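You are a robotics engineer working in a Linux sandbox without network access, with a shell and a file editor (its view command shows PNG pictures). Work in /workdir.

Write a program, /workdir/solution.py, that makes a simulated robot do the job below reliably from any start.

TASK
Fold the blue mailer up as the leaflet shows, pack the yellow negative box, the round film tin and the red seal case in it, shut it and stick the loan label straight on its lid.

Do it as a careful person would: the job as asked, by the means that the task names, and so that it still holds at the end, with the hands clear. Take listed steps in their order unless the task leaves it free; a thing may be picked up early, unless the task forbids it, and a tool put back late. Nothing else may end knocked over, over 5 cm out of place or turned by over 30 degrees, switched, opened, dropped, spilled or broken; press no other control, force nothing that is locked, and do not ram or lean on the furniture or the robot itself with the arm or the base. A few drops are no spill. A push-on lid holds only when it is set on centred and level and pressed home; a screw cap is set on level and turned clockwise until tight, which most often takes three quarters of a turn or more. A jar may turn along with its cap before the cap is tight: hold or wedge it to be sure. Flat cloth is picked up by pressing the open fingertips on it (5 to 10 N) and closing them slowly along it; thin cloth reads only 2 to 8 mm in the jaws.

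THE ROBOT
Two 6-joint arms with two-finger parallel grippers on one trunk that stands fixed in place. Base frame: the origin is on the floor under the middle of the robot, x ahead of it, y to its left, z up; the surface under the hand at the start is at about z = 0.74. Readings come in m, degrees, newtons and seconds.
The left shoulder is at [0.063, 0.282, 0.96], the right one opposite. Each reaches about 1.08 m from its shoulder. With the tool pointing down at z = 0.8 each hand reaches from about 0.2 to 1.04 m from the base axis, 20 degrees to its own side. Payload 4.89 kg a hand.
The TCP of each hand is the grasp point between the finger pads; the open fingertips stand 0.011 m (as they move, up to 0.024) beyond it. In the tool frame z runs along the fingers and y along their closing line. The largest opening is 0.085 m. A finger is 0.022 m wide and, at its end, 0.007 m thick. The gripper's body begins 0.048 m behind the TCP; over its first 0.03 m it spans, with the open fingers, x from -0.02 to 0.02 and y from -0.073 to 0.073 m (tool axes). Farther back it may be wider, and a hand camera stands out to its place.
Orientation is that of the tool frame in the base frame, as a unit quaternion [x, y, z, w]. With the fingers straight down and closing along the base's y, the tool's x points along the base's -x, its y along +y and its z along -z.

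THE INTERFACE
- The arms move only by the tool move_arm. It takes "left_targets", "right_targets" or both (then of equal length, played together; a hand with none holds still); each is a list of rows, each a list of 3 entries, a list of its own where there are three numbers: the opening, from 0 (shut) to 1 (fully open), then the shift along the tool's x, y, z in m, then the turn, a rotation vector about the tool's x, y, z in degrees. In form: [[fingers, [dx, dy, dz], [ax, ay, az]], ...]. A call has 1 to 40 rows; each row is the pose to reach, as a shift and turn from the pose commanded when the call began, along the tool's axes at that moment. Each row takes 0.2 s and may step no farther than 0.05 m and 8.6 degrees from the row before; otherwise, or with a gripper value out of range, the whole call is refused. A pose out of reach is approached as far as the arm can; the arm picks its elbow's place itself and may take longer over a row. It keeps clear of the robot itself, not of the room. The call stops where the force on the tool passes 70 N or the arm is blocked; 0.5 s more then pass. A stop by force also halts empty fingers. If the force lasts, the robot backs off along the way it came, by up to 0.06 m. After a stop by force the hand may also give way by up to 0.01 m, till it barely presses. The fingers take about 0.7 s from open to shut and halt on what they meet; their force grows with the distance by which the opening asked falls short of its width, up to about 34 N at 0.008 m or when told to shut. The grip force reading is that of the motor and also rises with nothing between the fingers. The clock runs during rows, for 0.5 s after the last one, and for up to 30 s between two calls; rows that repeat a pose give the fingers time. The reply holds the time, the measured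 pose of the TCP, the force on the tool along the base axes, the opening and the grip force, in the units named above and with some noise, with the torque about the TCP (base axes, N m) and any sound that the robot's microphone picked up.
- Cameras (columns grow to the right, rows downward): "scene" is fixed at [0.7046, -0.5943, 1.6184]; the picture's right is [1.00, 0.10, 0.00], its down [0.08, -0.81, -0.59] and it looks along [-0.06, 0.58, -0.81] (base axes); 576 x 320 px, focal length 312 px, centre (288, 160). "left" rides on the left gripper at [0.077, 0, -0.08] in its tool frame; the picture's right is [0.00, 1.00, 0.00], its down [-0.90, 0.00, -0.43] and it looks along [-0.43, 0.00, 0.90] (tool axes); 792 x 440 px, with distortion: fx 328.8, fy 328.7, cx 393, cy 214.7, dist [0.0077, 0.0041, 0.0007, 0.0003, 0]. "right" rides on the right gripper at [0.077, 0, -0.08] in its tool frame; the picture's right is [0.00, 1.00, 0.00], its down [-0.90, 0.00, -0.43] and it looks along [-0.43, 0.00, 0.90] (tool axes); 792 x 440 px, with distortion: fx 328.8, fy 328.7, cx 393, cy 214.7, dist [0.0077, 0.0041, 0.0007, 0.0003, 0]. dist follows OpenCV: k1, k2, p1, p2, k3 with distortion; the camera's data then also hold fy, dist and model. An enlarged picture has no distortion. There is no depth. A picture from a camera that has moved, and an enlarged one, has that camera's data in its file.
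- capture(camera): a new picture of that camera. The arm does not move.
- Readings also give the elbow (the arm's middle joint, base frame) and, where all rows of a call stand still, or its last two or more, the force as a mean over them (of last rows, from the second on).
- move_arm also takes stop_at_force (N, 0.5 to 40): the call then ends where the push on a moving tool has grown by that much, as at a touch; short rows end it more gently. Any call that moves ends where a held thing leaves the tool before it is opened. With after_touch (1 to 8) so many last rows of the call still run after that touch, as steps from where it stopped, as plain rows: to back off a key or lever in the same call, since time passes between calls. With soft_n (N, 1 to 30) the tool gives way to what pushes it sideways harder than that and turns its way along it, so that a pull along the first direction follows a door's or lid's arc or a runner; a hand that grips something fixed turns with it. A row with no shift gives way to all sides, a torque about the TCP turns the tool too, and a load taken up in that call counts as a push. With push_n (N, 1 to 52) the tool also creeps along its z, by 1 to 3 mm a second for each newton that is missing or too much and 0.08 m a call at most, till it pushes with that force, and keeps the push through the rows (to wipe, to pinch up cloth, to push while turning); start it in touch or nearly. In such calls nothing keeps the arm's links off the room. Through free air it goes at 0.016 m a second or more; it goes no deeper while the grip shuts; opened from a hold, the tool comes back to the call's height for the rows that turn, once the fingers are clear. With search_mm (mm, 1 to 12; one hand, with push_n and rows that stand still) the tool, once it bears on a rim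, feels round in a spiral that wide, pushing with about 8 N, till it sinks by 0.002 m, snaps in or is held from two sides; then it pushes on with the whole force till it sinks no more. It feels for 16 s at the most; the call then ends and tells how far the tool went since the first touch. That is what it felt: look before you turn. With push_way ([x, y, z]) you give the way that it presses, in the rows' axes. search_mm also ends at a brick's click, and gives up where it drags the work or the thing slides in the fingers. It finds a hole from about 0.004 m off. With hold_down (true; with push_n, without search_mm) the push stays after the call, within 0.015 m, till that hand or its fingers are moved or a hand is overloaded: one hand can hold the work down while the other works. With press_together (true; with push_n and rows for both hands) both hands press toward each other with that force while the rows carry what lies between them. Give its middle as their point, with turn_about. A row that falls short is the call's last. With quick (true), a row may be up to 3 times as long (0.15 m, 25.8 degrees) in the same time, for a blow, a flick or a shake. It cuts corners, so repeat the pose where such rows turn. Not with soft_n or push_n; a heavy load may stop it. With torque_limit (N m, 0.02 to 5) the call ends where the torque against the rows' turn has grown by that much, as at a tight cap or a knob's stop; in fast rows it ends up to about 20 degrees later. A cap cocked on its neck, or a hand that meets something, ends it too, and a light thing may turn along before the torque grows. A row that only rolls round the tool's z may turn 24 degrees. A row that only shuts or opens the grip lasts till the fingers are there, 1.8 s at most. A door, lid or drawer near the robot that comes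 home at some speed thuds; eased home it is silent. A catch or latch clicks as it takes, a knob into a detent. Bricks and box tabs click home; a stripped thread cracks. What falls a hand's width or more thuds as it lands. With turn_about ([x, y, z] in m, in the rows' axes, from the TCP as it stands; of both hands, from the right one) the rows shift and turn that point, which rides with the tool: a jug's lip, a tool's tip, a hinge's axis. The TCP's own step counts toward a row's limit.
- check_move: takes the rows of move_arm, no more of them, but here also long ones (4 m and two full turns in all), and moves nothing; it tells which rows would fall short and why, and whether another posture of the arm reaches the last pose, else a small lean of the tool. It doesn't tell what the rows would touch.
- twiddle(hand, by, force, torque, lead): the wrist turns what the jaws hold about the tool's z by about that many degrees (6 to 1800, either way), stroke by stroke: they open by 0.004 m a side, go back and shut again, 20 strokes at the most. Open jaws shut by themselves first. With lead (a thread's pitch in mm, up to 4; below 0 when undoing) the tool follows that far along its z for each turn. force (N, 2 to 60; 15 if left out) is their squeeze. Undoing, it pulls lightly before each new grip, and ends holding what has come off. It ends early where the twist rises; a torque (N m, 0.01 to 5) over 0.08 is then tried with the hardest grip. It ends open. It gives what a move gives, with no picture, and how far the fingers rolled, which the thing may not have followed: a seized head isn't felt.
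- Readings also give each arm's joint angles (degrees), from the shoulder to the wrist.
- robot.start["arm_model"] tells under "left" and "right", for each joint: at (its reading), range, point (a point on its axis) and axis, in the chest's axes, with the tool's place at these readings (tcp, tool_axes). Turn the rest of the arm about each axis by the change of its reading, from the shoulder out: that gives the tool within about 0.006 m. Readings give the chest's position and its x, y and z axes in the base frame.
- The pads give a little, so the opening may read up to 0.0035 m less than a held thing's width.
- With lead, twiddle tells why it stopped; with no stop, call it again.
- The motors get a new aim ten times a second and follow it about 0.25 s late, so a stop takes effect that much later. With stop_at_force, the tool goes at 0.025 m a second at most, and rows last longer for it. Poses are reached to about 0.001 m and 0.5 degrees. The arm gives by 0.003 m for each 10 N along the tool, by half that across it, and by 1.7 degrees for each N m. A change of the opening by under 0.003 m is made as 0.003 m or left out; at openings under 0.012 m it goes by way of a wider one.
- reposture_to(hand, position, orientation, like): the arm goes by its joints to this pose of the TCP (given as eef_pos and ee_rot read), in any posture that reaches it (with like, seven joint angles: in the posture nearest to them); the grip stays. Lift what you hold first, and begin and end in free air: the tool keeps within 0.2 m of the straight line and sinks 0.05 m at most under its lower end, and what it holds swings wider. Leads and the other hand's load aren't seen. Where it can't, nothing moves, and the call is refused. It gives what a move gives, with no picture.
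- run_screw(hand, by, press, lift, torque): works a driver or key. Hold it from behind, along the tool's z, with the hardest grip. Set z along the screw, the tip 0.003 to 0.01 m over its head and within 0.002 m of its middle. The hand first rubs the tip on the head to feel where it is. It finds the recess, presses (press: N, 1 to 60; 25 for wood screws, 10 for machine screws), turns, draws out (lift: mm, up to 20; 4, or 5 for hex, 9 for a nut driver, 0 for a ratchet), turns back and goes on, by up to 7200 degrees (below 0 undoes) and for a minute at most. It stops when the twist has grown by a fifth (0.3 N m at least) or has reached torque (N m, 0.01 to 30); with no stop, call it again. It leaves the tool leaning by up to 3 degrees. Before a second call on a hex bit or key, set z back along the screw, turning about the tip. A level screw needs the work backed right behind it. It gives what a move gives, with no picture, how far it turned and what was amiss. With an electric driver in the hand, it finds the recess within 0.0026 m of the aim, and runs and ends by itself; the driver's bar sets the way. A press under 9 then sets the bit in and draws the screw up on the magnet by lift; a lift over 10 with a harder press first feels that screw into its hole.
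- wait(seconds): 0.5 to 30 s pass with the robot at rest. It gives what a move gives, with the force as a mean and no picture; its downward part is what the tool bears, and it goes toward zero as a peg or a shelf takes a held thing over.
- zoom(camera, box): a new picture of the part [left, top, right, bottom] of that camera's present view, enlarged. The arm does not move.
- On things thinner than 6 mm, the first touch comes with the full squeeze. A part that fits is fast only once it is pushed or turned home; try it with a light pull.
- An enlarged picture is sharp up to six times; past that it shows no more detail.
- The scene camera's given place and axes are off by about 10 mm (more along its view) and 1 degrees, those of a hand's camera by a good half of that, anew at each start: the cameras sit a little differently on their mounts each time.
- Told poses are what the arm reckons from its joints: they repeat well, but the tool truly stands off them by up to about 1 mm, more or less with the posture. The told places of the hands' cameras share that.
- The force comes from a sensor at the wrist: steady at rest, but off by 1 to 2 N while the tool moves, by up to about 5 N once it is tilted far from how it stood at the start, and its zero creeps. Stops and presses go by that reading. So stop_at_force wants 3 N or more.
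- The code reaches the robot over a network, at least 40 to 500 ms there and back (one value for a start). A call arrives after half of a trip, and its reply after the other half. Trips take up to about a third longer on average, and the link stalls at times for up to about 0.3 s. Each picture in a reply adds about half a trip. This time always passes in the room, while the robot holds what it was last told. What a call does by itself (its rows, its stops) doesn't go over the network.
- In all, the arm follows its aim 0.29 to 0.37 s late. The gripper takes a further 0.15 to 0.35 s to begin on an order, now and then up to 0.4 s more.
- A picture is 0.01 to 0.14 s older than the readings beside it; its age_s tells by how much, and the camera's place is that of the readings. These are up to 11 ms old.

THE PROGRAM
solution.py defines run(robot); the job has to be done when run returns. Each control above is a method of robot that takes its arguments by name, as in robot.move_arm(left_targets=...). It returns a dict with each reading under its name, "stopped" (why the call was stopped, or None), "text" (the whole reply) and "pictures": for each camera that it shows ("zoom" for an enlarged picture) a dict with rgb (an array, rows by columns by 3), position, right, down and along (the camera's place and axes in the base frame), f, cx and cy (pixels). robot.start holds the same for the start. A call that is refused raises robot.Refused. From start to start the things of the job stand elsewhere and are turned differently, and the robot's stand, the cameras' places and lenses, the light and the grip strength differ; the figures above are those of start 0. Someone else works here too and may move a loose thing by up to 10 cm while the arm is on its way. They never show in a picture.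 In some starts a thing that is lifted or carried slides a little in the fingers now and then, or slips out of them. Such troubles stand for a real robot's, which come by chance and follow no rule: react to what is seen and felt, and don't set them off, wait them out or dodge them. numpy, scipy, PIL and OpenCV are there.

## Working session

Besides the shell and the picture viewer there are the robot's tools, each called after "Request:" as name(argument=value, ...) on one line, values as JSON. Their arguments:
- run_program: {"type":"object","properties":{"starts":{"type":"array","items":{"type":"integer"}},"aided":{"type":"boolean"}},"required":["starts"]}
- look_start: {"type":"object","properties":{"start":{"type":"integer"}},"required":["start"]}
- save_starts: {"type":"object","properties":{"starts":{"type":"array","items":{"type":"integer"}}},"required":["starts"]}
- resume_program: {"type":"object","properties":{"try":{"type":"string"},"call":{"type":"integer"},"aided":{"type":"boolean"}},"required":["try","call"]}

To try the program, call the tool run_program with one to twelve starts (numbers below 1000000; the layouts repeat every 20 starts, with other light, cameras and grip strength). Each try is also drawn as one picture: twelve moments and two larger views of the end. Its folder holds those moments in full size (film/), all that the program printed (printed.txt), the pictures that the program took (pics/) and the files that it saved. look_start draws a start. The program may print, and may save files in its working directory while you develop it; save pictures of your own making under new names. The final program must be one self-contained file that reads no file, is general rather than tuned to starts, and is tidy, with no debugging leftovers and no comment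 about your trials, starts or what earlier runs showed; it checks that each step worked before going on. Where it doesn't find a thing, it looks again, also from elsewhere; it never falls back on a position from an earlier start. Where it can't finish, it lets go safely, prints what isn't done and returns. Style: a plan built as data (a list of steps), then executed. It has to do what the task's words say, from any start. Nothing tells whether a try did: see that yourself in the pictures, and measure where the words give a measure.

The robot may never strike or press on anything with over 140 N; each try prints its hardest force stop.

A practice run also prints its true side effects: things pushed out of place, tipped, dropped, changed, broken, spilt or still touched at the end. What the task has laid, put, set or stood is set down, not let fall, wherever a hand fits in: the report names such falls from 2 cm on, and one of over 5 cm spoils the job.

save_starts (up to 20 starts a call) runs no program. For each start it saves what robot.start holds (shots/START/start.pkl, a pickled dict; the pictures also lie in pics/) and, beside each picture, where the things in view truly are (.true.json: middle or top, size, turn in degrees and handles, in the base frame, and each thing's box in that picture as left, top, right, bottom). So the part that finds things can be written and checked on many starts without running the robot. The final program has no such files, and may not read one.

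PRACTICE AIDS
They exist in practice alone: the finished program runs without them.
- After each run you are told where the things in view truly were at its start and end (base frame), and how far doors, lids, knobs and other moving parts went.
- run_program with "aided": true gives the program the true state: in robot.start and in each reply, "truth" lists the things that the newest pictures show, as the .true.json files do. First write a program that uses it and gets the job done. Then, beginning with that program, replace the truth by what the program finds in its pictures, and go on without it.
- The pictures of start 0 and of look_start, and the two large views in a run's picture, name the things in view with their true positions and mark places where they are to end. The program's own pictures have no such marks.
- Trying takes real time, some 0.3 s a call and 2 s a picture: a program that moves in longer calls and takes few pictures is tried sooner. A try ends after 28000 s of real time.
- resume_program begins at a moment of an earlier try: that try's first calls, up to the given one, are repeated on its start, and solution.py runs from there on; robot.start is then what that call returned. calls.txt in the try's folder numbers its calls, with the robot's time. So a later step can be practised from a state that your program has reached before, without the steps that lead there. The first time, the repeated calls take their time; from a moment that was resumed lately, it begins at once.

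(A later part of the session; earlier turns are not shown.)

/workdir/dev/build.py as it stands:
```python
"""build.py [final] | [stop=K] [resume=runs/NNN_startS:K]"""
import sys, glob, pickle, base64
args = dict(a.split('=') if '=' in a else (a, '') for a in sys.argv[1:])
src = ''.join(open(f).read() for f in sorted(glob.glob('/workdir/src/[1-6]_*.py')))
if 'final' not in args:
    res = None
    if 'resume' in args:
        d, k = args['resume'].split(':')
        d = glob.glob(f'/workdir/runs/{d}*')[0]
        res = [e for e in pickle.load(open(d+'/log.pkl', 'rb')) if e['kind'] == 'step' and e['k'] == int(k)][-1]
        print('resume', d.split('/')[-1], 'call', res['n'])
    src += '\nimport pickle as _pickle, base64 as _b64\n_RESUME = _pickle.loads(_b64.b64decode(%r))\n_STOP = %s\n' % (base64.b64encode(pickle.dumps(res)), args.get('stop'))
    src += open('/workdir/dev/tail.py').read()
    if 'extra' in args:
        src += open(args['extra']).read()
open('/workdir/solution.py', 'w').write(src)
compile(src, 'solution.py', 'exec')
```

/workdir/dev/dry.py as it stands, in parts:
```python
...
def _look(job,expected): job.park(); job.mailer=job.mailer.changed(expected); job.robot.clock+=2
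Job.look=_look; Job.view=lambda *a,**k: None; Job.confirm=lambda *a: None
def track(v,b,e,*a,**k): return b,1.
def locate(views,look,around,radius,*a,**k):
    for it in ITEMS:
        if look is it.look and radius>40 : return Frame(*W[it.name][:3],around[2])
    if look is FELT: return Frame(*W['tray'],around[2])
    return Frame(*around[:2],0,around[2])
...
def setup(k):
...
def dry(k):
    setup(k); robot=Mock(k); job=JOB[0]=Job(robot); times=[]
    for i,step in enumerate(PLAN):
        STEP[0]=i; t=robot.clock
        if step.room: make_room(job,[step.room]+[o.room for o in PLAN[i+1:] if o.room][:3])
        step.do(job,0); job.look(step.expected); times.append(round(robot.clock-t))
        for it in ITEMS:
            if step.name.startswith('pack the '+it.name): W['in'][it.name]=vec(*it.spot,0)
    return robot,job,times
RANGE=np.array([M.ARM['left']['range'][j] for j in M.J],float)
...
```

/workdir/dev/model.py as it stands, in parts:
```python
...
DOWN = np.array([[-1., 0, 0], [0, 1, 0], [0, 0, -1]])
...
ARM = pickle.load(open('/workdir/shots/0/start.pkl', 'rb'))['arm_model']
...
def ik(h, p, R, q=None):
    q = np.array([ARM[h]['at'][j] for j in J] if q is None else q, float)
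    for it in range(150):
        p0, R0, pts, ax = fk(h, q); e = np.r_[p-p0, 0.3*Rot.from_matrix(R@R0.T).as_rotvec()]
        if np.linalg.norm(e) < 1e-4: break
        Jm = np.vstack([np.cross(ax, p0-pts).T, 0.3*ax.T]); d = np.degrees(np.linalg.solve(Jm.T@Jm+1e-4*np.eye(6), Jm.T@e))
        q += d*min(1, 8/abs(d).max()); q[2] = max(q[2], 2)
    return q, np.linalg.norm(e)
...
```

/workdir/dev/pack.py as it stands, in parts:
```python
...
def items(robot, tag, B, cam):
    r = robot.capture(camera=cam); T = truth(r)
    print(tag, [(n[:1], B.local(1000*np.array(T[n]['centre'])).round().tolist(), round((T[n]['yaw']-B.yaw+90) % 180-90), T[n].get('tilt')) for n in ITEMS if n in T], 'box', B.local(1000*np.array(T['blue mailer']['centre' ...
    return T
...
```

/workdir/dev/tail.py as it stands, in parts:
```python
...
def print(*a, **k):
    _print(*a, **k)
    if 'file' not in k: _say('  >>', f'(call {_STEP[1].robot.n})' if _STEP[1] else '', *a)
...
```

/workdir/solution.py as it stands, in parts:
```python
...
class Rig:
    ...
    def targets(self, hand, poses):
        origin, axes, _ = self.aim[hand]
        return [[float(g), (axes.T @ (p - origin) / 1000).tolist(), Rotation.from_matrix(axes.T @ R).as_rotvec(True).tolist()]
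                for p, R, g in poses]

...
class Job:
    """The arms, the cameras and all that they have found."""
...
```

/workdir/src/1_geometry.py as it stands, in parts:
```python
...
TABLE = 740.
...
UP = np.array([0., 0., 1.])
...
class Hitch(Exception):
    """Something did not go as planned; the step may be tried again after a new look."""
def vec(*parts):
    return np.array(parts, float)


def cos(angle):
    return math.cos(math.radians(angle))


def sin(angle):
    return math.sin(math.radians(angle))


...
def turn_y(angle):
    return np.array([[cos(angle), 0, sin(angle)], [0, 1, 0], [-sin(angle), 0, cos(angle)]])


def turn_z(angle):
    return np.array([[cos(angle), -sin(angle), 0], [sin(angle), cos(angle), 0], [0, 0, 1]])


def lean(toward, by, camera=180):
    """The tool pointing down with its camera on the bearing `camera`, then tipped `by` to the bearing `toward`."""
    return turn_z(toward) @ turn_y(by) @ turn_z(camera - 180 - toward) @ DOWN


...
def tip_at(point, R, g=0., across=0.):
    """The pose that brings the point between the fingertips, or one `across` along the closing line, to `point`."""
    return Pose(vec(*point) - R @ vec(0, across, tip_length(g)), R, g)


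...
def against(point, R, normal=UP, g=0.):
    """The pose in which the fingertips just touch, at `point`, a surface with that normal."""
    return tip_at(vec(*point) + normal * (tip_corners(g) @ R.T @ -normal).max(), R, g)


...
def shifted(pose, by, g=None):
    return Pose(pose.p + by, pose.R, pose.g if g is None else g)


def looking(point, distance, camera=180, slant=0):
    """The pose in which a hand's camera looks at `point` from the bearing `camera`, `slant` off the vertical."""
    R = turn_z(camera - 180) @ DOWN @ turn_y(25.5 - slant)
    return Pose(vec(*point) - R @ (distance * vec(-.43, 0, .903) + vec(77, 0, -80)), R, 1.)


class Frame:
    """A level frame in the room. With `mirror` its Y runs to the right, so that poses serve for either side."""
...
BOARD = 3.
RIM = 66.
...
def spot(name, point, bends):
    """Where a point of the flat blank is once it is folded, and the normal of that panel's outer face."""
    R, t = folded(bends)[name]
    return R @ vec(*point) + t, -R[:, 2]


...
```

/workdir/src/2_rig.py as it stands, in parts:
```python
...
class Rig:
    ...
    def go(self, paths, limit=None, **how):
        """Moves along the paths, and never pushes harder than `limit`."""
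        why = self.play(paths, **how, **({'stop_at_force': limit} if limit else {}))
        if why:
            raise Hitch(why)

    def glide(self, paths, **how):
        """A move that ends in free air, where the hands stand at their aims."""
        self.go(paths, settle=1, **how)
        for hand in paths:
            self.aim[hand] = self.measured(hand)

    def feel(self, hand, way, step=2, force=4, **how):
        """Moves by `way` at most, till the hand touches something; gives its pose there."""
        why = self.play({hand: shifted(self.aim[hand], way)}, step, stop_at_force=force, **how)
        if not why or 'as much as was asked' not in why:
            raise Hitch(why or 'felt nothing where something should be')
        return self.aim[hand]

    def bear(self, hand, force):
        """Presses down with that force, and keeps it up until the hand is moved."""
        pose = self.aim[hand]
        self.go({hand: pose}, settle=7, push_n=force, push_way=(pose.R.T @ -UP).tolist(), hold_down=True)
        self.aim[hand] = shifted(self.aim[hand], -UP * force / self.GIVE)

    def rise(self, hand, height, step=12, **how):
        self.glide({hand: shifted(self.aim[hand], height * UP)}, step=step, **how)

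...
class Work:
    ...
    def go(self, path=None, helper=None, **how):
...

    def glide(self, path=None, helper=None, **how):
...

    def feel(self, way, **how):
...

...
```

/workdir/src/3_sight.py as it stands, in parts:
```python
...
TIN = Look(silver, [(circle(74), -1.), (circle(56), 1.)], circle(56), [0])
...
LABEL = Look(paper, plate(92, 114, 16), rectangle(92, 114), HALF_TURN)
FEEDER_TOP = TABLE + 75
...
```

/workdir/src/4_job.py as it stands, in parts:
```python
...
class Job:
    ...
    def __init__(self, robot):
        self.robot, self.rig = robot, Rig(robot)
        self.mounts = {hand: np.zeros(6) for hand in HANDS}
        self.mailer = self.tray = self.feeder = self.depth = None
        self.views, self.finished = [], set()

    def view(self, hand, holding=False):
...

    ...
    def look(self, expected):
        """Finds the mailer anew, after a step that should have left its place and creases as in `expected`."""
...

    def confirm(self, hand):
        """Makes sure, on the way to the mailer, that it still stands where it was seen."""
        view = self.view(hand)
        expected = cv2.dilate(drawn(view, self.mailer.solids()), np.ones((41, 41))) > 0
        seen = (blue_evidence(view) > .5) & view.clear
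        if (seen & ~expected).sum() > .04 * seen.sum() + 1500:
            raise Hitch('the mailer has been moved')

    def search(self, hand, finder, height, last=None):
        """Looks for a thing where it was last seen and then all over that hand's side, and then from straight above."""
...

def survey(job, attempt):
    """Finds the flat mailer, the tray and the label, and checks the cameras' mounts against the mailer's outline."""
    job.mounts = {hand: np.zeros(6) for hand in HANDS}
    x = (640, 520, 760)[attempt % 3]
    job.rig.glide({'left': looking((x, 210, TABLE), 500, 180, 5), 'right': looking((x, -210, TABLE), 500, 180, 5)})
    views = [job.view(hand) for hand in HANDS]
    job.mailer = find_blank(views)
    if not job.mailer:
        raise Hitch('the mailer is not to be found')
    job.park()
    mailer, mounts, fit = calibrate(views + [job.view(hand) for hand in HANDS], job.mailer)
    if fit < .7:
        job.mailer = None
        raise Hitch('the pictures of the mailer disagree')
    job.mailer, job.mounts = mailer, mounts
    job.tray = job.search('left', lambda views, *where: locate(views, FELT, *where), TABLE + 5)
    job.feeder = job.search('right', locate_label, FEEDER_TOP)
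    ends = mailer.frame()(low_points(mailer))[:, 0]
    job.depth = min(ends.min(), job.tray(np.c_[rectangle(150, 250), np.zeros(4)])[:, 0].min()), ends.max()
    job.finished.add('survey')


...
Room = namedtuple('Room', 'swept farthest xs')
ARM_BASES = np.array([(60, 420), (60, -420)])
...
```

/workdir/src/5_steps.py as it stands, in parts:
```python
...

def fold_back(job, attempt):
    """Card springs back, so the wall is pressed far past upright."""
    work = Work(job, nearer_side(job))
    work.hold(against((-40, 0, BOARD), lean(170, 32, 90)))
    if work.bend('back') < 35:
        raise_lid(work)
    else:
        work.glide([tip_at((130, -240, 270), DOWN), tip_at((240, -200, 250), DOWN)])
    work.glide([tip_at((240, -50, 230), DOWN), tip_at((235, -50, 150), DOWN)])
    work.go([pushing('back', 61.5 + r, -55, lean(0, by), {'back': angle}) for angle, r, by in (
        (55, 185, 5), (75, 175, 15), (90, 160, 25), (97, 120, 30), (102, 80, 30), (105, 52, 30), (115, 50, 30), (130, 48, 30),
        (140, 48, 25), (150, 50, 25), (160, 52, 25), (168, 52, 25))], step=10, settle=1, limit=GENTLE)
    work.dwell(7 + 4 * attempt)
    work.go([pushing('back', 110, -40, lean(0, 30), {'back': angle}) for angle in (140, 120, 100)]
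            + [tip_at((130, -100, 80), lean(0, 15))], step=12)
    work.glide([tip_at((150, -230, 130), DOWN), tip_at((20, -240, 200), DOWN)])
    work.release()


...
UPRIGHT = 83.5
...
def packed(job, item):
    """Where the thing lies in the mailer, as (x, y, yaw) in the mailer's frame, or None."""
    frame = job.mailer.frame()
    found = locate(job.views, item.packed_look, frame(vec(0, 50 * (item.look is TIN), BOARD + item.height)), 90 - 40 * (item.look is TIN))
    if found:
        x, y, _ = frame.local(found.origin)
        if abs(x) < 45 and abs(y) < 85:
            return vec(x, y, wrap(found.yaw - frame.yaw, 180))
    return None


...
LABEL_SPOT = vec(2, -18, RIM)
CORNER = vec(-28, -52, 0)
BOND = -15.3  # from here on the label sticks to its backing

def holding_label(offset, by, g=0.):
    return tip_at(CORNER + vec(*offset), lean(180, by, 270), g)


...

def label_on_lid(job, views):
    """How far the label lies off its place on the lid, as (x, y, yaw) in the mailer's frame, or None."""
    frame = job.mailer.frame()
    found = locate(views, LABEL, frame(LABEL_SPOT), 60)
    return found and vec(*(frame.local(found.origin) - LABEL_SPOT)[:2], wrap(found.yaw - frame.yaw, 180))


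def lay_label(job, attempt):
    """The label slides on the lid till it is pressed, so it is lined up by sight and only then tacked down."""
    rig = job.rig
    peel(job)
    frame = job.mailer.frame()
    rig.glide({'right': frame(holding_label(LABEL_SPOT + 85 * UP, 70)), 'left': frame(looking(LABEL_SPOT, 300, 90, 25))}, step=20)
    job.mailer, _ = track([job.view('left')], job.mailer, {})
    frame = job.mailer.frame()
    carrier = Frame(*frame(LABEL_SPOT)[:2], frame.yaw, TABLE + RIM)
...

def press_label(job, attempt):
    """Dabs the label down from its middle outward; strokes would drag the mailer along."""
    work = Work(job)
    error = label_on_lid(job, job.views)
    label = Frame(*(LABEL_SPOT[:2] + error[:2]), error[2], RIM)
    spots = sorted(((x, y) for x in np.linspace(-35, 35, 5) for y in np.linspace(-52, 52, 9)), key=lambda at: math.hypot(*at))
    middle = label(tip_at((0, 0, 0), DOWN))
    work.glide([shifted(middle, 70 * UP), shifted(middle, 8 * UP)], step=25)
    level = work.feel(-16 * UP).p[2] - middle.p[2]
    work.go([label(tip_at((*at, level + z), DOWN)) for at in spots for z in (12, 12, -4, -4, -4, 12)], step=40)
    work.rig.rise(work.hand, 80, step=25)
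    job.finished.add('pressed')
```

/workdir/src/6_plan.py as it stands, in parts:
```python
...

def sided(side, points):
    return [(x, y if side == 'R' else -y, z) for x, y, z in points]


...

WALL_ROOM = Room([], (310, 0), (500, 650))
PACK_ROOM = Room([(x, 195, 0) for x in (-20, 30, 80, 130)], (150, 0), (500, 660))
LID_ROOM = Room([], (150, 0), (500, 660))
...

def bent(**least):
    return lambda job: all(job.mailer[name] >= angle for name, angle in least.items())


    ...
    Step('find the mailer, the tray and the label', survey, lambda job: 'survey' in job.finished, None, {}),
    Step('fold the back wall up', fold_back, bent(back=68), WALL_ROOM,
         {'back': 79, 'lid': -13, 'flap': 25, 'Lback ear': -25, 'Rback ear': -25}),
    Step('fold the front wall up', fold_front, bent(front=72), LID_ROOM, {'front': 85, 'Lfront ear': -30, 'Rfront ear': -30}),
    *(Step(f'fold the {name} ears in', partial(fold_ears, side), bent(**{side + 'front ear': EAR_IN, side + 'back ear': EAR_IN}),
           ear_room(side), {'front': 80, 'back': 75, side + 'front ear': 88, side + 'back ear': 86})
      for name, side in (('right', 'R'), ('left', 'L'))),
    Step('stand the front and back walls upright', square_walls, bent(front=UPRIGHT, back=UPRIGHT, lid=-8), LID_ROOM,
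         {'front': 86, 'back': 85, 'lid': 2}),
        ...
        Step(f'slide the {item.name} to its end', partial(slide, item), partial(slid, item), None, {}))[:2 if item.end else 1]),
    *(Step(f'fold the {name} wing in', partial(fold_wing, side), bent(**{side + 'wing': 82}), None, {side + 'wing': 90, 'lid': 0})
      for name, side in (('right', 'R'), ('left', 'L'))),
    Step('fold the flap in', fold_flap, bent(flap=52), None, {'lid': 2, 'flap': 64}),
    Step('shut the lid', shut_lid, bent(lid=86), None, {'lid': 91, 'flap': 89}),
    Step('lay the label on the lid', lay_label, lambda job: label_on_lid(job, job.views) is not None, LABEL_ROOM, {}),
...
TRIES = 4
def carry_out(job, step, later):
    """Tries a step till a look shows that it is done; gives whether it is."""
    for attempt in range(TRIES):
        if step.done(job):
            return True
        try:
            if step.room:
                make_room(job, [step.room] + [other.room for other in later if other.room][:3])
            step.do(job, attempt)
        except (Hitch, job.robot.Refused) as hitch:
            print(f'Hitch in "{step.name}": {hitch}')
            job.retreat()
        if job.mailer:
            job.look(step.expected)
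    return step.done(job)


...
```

```bash
cd /workdir; python3 - <<'EOF'
import re
def sub(f, a, b, n=1):
    s = open(f).read(); assert s.count(a) >= 1, (f, a); open(f, 'w').write(s.replace(a, b) if n == 0 else s.replace(a, b, n))
f='src/6_plan.py'
s=open(f).read()
a=s.index('def sided'); b=s.index('WALL_ROOM =')
s=s[:a]+'''def ground(side, *areas):
    """Points that fill areas beside the mailer, each given as (least x, greatest x, reach, height)."""
    return [(x, y if side == 'L' else -y, z) for low, high, reach, z in areas
            for x in np.linspace(low, high, 2 + (high - low) // 60) for y in np.linspace(130, reach, 2 + (reach - 130) // 70)]


def ear_room(side):
    return Room(ground(side, (-110, 10, 232, 60), (10, 170, 266, 45), (-110, 160, 172, 0)), (230, 0), (500, 650))


def roll_room(side):
    return Room(ground(side, (-16, 16, 266, 0), (-16, 16, 311, 75)), (150, 0), (500, 660))


'''+s[b:]
open(f,'w').write(s)
sub(f,"Room([(x, 195, 0) for x in (-20, 30, 80, 130)], (150, 0), (500, 660))","Room(ground('L', (-20, 130, 195, 0)), (150, 0), (500, 660))")
sub(f,'''def bent(**least):
    return lambda job: all(job.mailer[name] >= angle for name, angle in least.items())
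''','''def bent(ease, **least):
    """Whether creases are bent that far at least; after each further try, `ease` less will do."""
    return lambda job: all(job.mailer[name] >= angle - ease * max(0, job.tries - 1) for name, angle in least.items())
''')
sub(f,"bent(back=68)","bent(4, back=82)")
sub(f,"bent(front=72)","bent(4, front=84)")
sub(f,"bent(**{side + 'front ear'","bent(2, **{side + 'front ear'")
sub(f,"bent(front=UPRIGHT","bent(2, front=UPRIGHT")
sub(f,"bent(**{side + 'wing': 82})","bent(2, **{side + 'wing': 83})")
sub(f,"bent(flap=52)","bent(3, flap=54)")
sub(f,"bent(lid=86)","bent(0, lid=86)")
sub(f,'''    for attempt in range(TRIES):
        if step.done(job):
            return True
''','''    job.tries = 0
    while not step.done(job):
        if job.tries == TRIES:
            return False
''')
sub(f,"step.do(job, attempt)","step.do(job)")
sub(f,'''            job.look(step.expected)
    return step.done(job)
''','''            job.look(step.expected)
        job.tries += 1
    return True
''')
f='src/4_job.py'
sub(f,"self.views, self.finished = [], set()","self.views, self.finished, self.tries = [], set(), 0")
sub(f,"def survey(job, attempt)","def survey(job)")
sub(f,"[attempt % 3]","[job.tries % 3]")
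sub(f,'''    def confirm(self, hand):
        """Makes sure, on the way to the mailer, that it still stands where it was seen."""
        view''','''    def in_place(self, hand):
        """Whether that hand's camera shows the mailer where it was last seen."""
        view''')
sub(f,'''        if (seen & ~expected).sum() > .04 * seen.sum() + 1500:
            raise''','''        return (seen & ~expected).sum() < .04 * seen.sum() + 1500

    def confirm(self, hand):
        if not self.in_place(hand):
            raise''')
f='src/5_steps.py'
s=open(f).read()
s=s.replace('job, attempt)','job)').replace('attempt','job.tries')
a=s.index('def holding_label'); b=s.index('def label_on_lid')
s=s[:a]+'''def holding_label(skew, offset, by, g=0.):
    """The fingers at the label's corner, `by` off the vertical; `skew` swings the hand about the pads' normal."""
    R = lean(180, by, 270)
    return tip_at(CORNER + vec(*offset) - 11 * sin(abs(skew)) * R[:, 2], R @ turn_y(skew), g)


def peel(job):
    """Takes the label by a corner and rolls it up off its backing, which takes far less force than pulling.

    Gives `holding_label` with the skew that was used.
    """
    rig = job.rig
    label = job.feeder = job.search('right', locate_label, FEEDER_TOP, job.feeder)

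    def elbow_room(skew):
        pose = label(holding_label(skew, (-42, 0, 3), 55))
        return min(295, np.linalg.norm((pose.p - 265 * pose.R[:, 2])[:2] - ARM_BASES[1]))
    holding = partial(holding_label, max((0, 25, -25, 30, -30), key=elbow_room))
    rig.glide({'right': label(holding((-50, 0, 80), 40, .35))})
    again = locate([job.view('right', holding=True)], LABEL, label.origin, 40)
    if not again or np.linalg.norm(again.origin - label.origin) > 8:
        raise Hitch('the label has been moved')
    rig.glide({'right': label(holding((-42, 0, 3), 55, .35))}, step=25)
    rig.go({'right': label(holding((0, 0, 3), 55, .35))}, step=5, limit=8)
    rig.go({'right': label(holding((0, 0, 3), 55))}, settle=4)
    rig.go({'right': [label(holding((BOND - CORNER[0] - r * cos(angle), 0, r * sin(angle)), 90 - angle))
                      for angle, r in ((40, 12.5), (60, 12.5), (80, 12.5), (80, 24))]}, step=3, limit=10)
    rig.go({'right': label(holding((10, 0, 45), 40))}, step=5, limit=10)
    rig.glide({'right': label(holding((10, 0, 90), 55))}, step=10)
    return holding


'''+s[b:]
a=s.index('def lay_label'); b=s.index('def press_label')
s=s[:a]+'''def lay_label(job):
    """The label slides on the lid till it is pressed, so it is lined up by sight and only then tacked down."""
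    rig = job.rig
    holding = peel(job)
    aside = rig.aim['right']
    for _ in range(3):
        rig.glide({'right': aside, 'left': job.mailer.frame()(looking(LABEL_SPOT, 300, 90, 25))}, step=20)
        job.mailer, _ = track([job.view('left')], job.mailer, {})
        frame = job.mailer.frame()
        carrier = Frame(*frame(LABEL_SPOT)[:2], frame.yaw, TABLE + RIM)
        rig.glide({'right': carrier(holding((25, 28, 85), 58))}, step=20)
        if job.in_place('left'):
            break
    rig.glide({'right': [carrier(holding(*stage)) for stage in (((12, 14, 45), 58), ((3, 4, 20), 58), ((0, 0, 10), 55))]}, step=6)
    for _ in range(4):
        error = label_on_lid(job, [job.view('left')])
        if error is None or (np.linalg.norm(error[:2]) < 3.5 and abs(error[2]) < 1):
            break
        middle = frame(LABEL_SPOT + vec(*error[:2], 0))
        origin = frame(LABEL_SPOT) + turn_z(-error[2]) @ (carrier.origin - middle)
        rig.go({'right': carrier(holding(22 * UP, 58))}, step=6)
        carrier = Frame(*origin[:2], carrier.yaw - error[2], TABLE + RIM)
        rig.glide({'right': [carrier(holding(z * UP, by)) for z, by in ((22, 58), (10, 55))]}, step=6)
    for x, y in ((13, 35), (23, -5)):
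        tack = frame(against(LABEL_SPOT + vec(x, y, 0), lean(90, 25, 90)))
        rig.glide({'left': [shifted(tack, 35 * UP), shifted(tack, 8 * UP)]}, step=25)
        rig.feel('left', -18 * UP, force=8)
        if y > 0:
            rig.rise('left', 25)
    rig.bear('left', 10)
    rig.go({'right': carrier(holding(11 * UP, 55, .14))}, settle=3)
    rig.go({'right': [carrier(holding(offset, 55, .14)) for offset in ((-8, 0, 12), (-26, 0, 14), (-50, 0, 20))]}, step=5)
    rig.rise('left', 80)
    rig.glide({'right': carrier(holding((-50, -110, 130), 30))})


'''+s[b:]
open(f,'w').write(s)
sub(f,'''    frame = job.mailer.frame()
    found = locate(job.views, item.packed_look, frame(vec(0, 50 * (item.look is TIN), BOARD + item.height)), 90 - 40 * (item.look is TIN))
''','''    frame, far_end = job.mailer.frame(), item.spot[1] > 20
    found = locate([job.views[far_end]], item.packed_look, frame(vec(0, 50 * far_end, BOARD + item.height)), 90 - 40 * far_end)
''')
sub('dev/dry.py','step.do(job,0)','step.do(job)')
sub('dev/dry.py','Job.confirm=lambda *a: None','Job.in_place=lambda *a: True')
EOF
grep -n "attempt" src/*.py; cat dev/t_plan.py; (python3 dev/dry.py 0 3 9 > /tmp/d1.txt 2>&1 &  python3 dev/dry.py 12 14 15 > /tmp/d2.txt 2>&1; wait); cat /tmp/d1.txt /tmp/d2.txt
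```

```text
import sys,glob,time,json
exec(''.join(open(f).read() for f in sorted(glob.glob('src/[1-6]_*.py'))))
np.set_printoptions(precision=0,suppress=True,linewidth=200)
def lay(k):
    T={}
    for f in glob.glob(f'shots/{k}/pics/*.true.json'):
        d=json.load(open(f))
        for t in (d if isinstance(d,list) else d['things']): T[t['name']]=t
    return T
for k in range(20):
    T=lay(k); job=Job.__new__(Job); c=lambda n:np.array(T[n]['centre'][:2])*1000
    job.mailer=Mailer([*c('blue mailer'),T['blue mailer']['yaw']+90],{n:0. for n in PANELS if n!='floor'})
    n='pine loan tray' if 'pine loan tray' in T else next((n for n in ('round film tin','red seal case','yellow negative box') if n in T),None)
    if n is None: print(k,'no tray'); continue
    job.tray=Frame(*c(n),T[n]['yaw']); job.feeder=Frame(*c('loan label'),T['loan label']['yaw']+90)
    ends=job.mailer.frame()(low_points(job.mailer))[:,0]; job.depth=min(ends.min(),job.tray(np.c_[rectangle(150,250),np.zeros(4)])[:,0].min()),ends.max()
    out=[]; t=time.time()
    for i,s in enumerate(PLAN[1:],1):
        if s.room and lacks(job,job.mailer.place[None],s.room).max()>0:
            g=best_place(job,[s.room]+[o.room for o in PLAN[i+1:] if o.room][:3]); now=job.mailer.place; P=low_points(job.mailer)
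            pc=clearance(job,np.linspace(now,g,20),P).min(); job.mailer=Mailer(g,job.mailer.bends)
            out.append('%s %s path %.0f lack %.0f'%(s.name.split()[2][:5]+s.name.split()[-2][:4],g,pc,lacks(job,g[None],s.room).max()))
        job.mailer=job.mailer.changed(s.expected)
    print(k,np.array(job.depth),' | '.join(out),'%.0fs'%(time.time()-t))
0 time 934 
   
3 time 903 
   
9 time 914 
   17 lay_label:1330  arms 12
12 time 919 
   17 lay_label:1330  arms 12
14 time 904 
   17 peel:1299 r joint6 2; 17 peel:1303 r joint6 -13; 17 peel:1304 r joint6 -12; 17 peel:1305 r joint6 -1; 17 peel:1306 r joint6 1; 17 peel:1309 r joint6 2; 17 lay_label:1326 r joint6 2
15 time 886 
   17 peel:1303 r joint6 -6; 17 peel:1304 r joint6 -4; 17 peel:1304 r joint3 2
```

```bash
cd /workdir; cat dev/model.py | head -70; cat > /tmp/sk.py <<'EOF'
import sys
sys.argv=['x']
exec(open('/workdir/dev/dry.py').read().split("if __name__")[0])
for k in range(20):
    setup(k); label=Frame(*W['label'],FEEDER_TOP); out=[]
    for skew in (0,15,-15,25,-25,35,-35):
        q=None; worst=(99,0)
        q,e=M.ik('right',vec(.6,-.3,1.0),DOWN,None)
        for off,by in (((-50,0,80),40),((-42,0,3),55),((0,0,3),55),((10,0,45),40),((10,0,90),55)):
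            P=label(holding_label(skew,off,by)); q,e=M.ik('right',P.p/1000,P.R,q)
            rg=np.array([M.ARM['right']['range'][j] for j in M.J],float); mg=np.minimum(q-rg[:,0],rg[:,1]-q)
            worst=min(worst,(mg.min()-1000*e,mg.argmin()+1))
        P=label(holding_label(skew,(-42,0,3),55)); d=np.linalg.norm((P.p-265*P.R[:,2])[:2]-ARM_BASES[1])
        out.append('%d:%.0f(j%d,d%.0f)'%(skew,*worst,d))
    print(k,np.array(W['label']),' '.join(out))
EOF
python3 /tmp/sk.py
```

```text
import math, pickle, numpy as np, cv2
from scipy.spatial.transform import Rotation as Rot
from scipy.spatial import cKDTree
DOWN = np.array([[-1., 0, 0], [0, 1, 0], [0, 0, -1]])
def Rz(d): return Rot.from_euler('z', d, degrees=True).as_matrix()
def Ry(d): return Rot.from_euler('y', d, degrees=True).as_matrix()
def Rx(d): return Rot.from_euler('x', d, degrees=True).as_matrix()
def tiplen(g): return float(np.interp(g, [0, .25, .5, .75, 1], [23.6, 23.6, 22, 17.6, 10.6]))
def sym(p): return p+[(x, -y) for x, y in p[::-1]]
PAN = {'base': (None, None, None, sym([(-61.5, 108.3), (61.5, 108.3)])),
 'front': ('base', (-61.5, 0), (-1, 0), sym([(-124.3, 105), (-61.5, 105)])),
 'back': ('base', (61.5, 0), (1, 0), sym([(61.5, 105), (124.5, 105)])),
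 'lid': ('back', (124.5, 0), (1, 0), sym([(124.5, 98), (244, 98)])),
 'flap': ('lid', (244, 0), (1, 0), sym([(244, 92), (282, 92), (295, 86), (300, 73)]))}
for n, s in (('L', 1), ('R', -1)):
    m = lambda p: [(x, s*y) for x, y in p]
    PAN[n+'fear'] = ('front', (0, s*104.7), (0, s), m([(-64, 104.7), (-64, 160), (-67, 162.7), (-107, 162.7), (-119.5, 138), (-122, 104.7)]))
    PAN[n+'bear'] = ('back', (0, s*104.7), (0, s), m([(64, 104.7), (64, 160), (67, 162.7), (107, 162.7), (119.5, 138), (122, 104.7)]))
    PAN[n+'outer'] = ('base', (0, s*108.3), (0, s), m([(-62.5, 108.3), (-62.5, 171.4), (62.5, 171.4), (62.5, 108.3)]))
    PAN[n+'top'] = (n+'outer', (0, s*171.4), (0, s), m([(-58, 171.4), (-58, 178), (58, 178), (58, 171.4)]))
    PAN[n+'inner'] = (n+'top', (0, s*178), (0, s), m([(-58, 178), (-55.5, 240), (55.5, 240), (58, 178)]))
    PAN[n+'wing'] = ('lid', (0, s*97.3), (0, s), m([(127, 97.3), (129, 108), (140, 123), (157, 138), (178, 151), (218, 151), (237, 97.3)]))
def frames(A):
    F = {}
    for n, (par, o, d, poly) in PAN.items():
        if par is None: F[n] = (np.eye(3), np.zeros(3)); continue
        o = np.array([*o, 1.5]); R = Rot.from_rotvec(np.cross([*d, 0], [0, 0, 1])*math.radians(A.get(n, 0))).as_matrix()
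        Rp, tp = F[par]; F[n] = (Rp@R, Rp@(o-R@o)+tp)
    return F
def polys(A):
    F = frames(A); return {n: np.array([(x, y, 1.5) for x, y in PAN[n][3]])@F[n][0].T+F[n][1] for n in PAN}
def polydist(P, poly):
    poly = np.array(poly, float); a = poly; b = np.roll(poly, -1, 0); e = b-a
    w = P[:, None, :2]-a; t = np.clip((w*e).sum(-1)/np.maximum((e*e).sum(-1), 1e-9), 0, 1)
    d = np.linalg.norm(w-t[..., None]*e, axis=-1).min(1)
    cr = e[:, 0]*w[..., 1]-e[:, 1]*w[..., 0]
    inside = (cr >= 0).all(1) | (cr <= 0).all(1)
    return np.hypot(np.where(inside, 0, d), P[:, 2]-1.5)-1.5
def boxdist(P, A):
    F = frames(A); return {n: polydist((P-F[n][1])@F[n][0], PAN[n][3]) for n in PAN}
def prism(poly, hx, step=3):
    pts = []
    for a, b in zip(poly, poly[1:]+poly[:1]):
        n = max(1, int(math.dist(a, b)/step))
        for k in range(n):
            y, z = np.array(a)+(np.array(b)-a)*k/n
            pts += [(x, y, z) for x in np.linspace(-hx, hx, max(2, int(2*hx/step)+1))]
    return np.array(pts)
_H = {}
def handpts(g):
    """tool frame, mm; returns points and a flag for the pads"""
    g = round(g, 2)
    if g in _H: return _H[g]
    w = 42.5*g; L = tiplen(g); ky = np.interp(g, [0, .5, 1], [62, 67, 70]); kz = -np.interp(g, [0, .5, 1], [62, 76, 90])
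    P, pad = [], []
    for s in (1, -1):
        p = prism([(s*w, L), (s*(w+4.5), L), (s*(w+10), L-6), (s*(w+10), L-37), (s*w, L-37)], 11, 2.5); P.append(p); pad += [True]*len(p)
        p = prism([(s*(w+10), L-37), (s*(w+31), L-45), (s*ky, kz), (s*36, -85), (s*8, -48), (s*(w+3), L-40)], 16, 4); P.append(p); pad += [False]*len(p)
    q = [prism([(-20, -48), (20, -48), (40, -75), (38, -100), (-38, -100), (-40, -75)], 20, 6)]
    q.append(np.array([(38*math.cos(a), 38*math.sin(a), -z) for a in np.linspace(0, 6.283, 24) for z in range(100, 316, 10)]))
    q.append(prism([(-22, -83), (22, -83), (22, -120), (-22, -120)], 12, 6)+[-42, 0, 0])
    q.append(prism([(-22, -82), (22, -82), (22, -115), (-22, -115)], 17, 6)+[82, 0, 0])
    q.append(prism([(-15, -105), (15, -105), (15, -125), (-15, -125)], 14, 6)+[52, 0, 0])
    for p in q: P.append(p); pad += [False]*len(p)
    _H[g] = np.vstack(P), np.array(pad); return _H[g]
def place(tip, R, g=0, off=(0, 0)):
    return np.array(tip, float)-R@[off[0], off[1], tiplen(g)], R, g
def hand(pose):
    p, R, g = pose; P, pad = handpts(g); return P@R.T+p, pad
ARM = pickle.load(open('/workdir/shots/0/start.pkl', 'rb'))['arm_model']
0 [ 660. -345.   -4.] 0:17(j3,d294) 15:21(j3,d324) -15:15(j3,d293) 25:26(j3,d358) -25:16(j3,d311) 35:31(j3,d398) -35:17(j3,d340)
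1 [ 739. -297.    6.] 0:31(j3,d382) 15:33(j3,d394) -15:31(j3,d395) 25:37(j3,d418) -25:32(j3,d418) 35:41(j3,d451) -35:35(j3,d451)
2 [ 625. -392.  -36.] 0:20(j3,d331) 15:27(j3,d403) -15:13(j3,d268) 25:23(j5,d451) -25:9(j3,d237) 35:18(j5,d499) -35:4(j4,d220)
3 [ 574. -287.   -1.] 0:6(j3,d224) 15:12(j3,d268) -15:2(j3,d211) 25:17(j3,d308) -25:1(j3,d226) 35:22(j3,d352) -35:2(j3,d254)
4 [ 579. -391.   19.] 0:7(j3,d274) 15:6(j3,d232) -15:2(j6,d334) 25:8(j4,d224) -25:-13(j6,d380) 35:3(j4,d233) -35:-26(j6,d427)
5 [ 737. -332.    2.] 0:29(j3,d373) 15:32(j3,d389) -15:29(j3,d384) 25:36(j3,d414) -25:31(j3,d407) 35:41(j3,d448) -35:33(j3,d438)
6 [ 679. -428.   -3.] 0:19(j3,d313) 15:22(j3,d321) -15:20(j3,d334) 25:25(j3,d344) -25:21(j3,d363) 35:30(j3,d376) -35:25(j3,d400)
7 [ 655. -434.   12.] 0:19(j3,d332) 15:18(j3,d301) -15:23(j3,d384) 25:19(j3,d299) -25:7(j6,d426) 35:22(j4,d311) -35:-10(j6,d471)
8 [ 619. -337.    7.] 0:11(j3,d261) 15:13(j3,d267) -15:11(j3,d287) 25:17(j3,d289) -25:13(j3,d320) 35:21(j3,d323) -35:10(j6,d359)
9 [ 582. -382.   -4.] 0:4(j3,d213) 15:8(j3,d238) -15:1(j3,d224) 25:13(j3,d272) -25:2(j3,d251) 35:18(j3,d312) -35:7(j3,d287)
10 [ 730. -295.   27.] 0:34(j3,d425) 15:32(j3,d392) -15:32(j6,d476) 25:33(j3,d386) -25:16(j6,d518) 35:35(j3,d393) -35:-2(j6,d563)
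11 [ 592. -265.   -7.] 0:12(j3,d262) 15:18(j3,d319) -15:7(j3,d228) 25:23(j3,d364) -25:5(j3,d226) 35:23(j5,d410) -35:5(j3,d240)
12 [ 564. -357.   -3.] 0:1(j3,d197) 15:7(j3,d229) -15:-2(j3,d203) 25:12(j3,d265) -25:-2(j3,d228) 35:17(j3,d308) -35:3(j3,d264)
13 [ 704. -366.    1.] 0:24(j3,d339) 15:26(j3,d350) -15:24(j3,d354) 25:30(j3,d374) -25:25(j3,d380) 35:34(j3,d407) -35:28(j3,d415)
14 [ 555. -467.    6.] 0:1(j3,d235) 15:1(j3,d201) -15:2(j6,d293) 25:-2(j4,d201) -25:-13(j6,d338) 35:-2(j4,d219) -35:-26(j6,d384)
15 [ 536. -405.   -4.] 0:-15(j4,d167) 15:-9(j4,d187) -15:-9(j3,d190) 25:2(j4,d220) -25:-4(j3,d224) 35:10(j3,d261) -35:-14(j6,d266)
16 [ 720. -472.  -13.] 0:26(j3,d351) 15:30(j3,d374) -15:25(j3,d355) 25:34(j3,d403) -25:26(j3,d375) 35:38(j5,d440) -35:28(j3,d404)
17 [ 711. -365.   14.] 0:27(j3,d373) 15:27(j3,d354) -15:30(j3,d414) 25:29(j3,d359) -25:26(j6,d452) 35:32(j3,d376) -35:8(j6,d495)
18 [ 574. -291.   25.] 0:7(j3,d263) 15:7(j3,d233) -15:11(j3,d316) 25:9(j4,d234) -25:-4(j6,d359) 35:8(j4,d252) -35:-19(j6,d405)
19 [ 674. -244.   16.] 0:23(j3,d336) 15:25(j3,d339) -15:24(j3,d361) 25:28(j3,d358) -25:26(j3,d391) 35:32(j3,d387) -35:24(j6,d429)
```

```bash
cd /workdir; grep -l check_move runs/*/calls.txt | head; cat > /tmp/x1.py <<'EOF'

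def run(robot):
    job = Job(robot); rig = job.rig
    T = {t['name']: t for t in robot.start['truth']}
    t = T['loan label']; label = Frame(t['centre'][0]*1000, t['centre'][1]*1000, t['yaw']+90, FEEDER_TOP)
    rig.glide({'right': looking(label.origin, 330, 230, 8)})
    for skew in (0, 25, -15, 35):
        poses = [label(holding_label(skew, *s)) for s in (((-50,0,80),40),((-42,0,3),55),((0,0,3),55),((10,0,20),10),((10,0,90),55))]
        r = robot.check_move(right_targets=rig.targets('right', poses))
        print(skew, {k: v for k, v in r.items() if k != 'text' and k != 'truth'}, r['text'])
EOF
python3 dev/build.py final; cat /tmp/x1.py >> solution.py
```

```text
runs/004_start6/calls.txt
```

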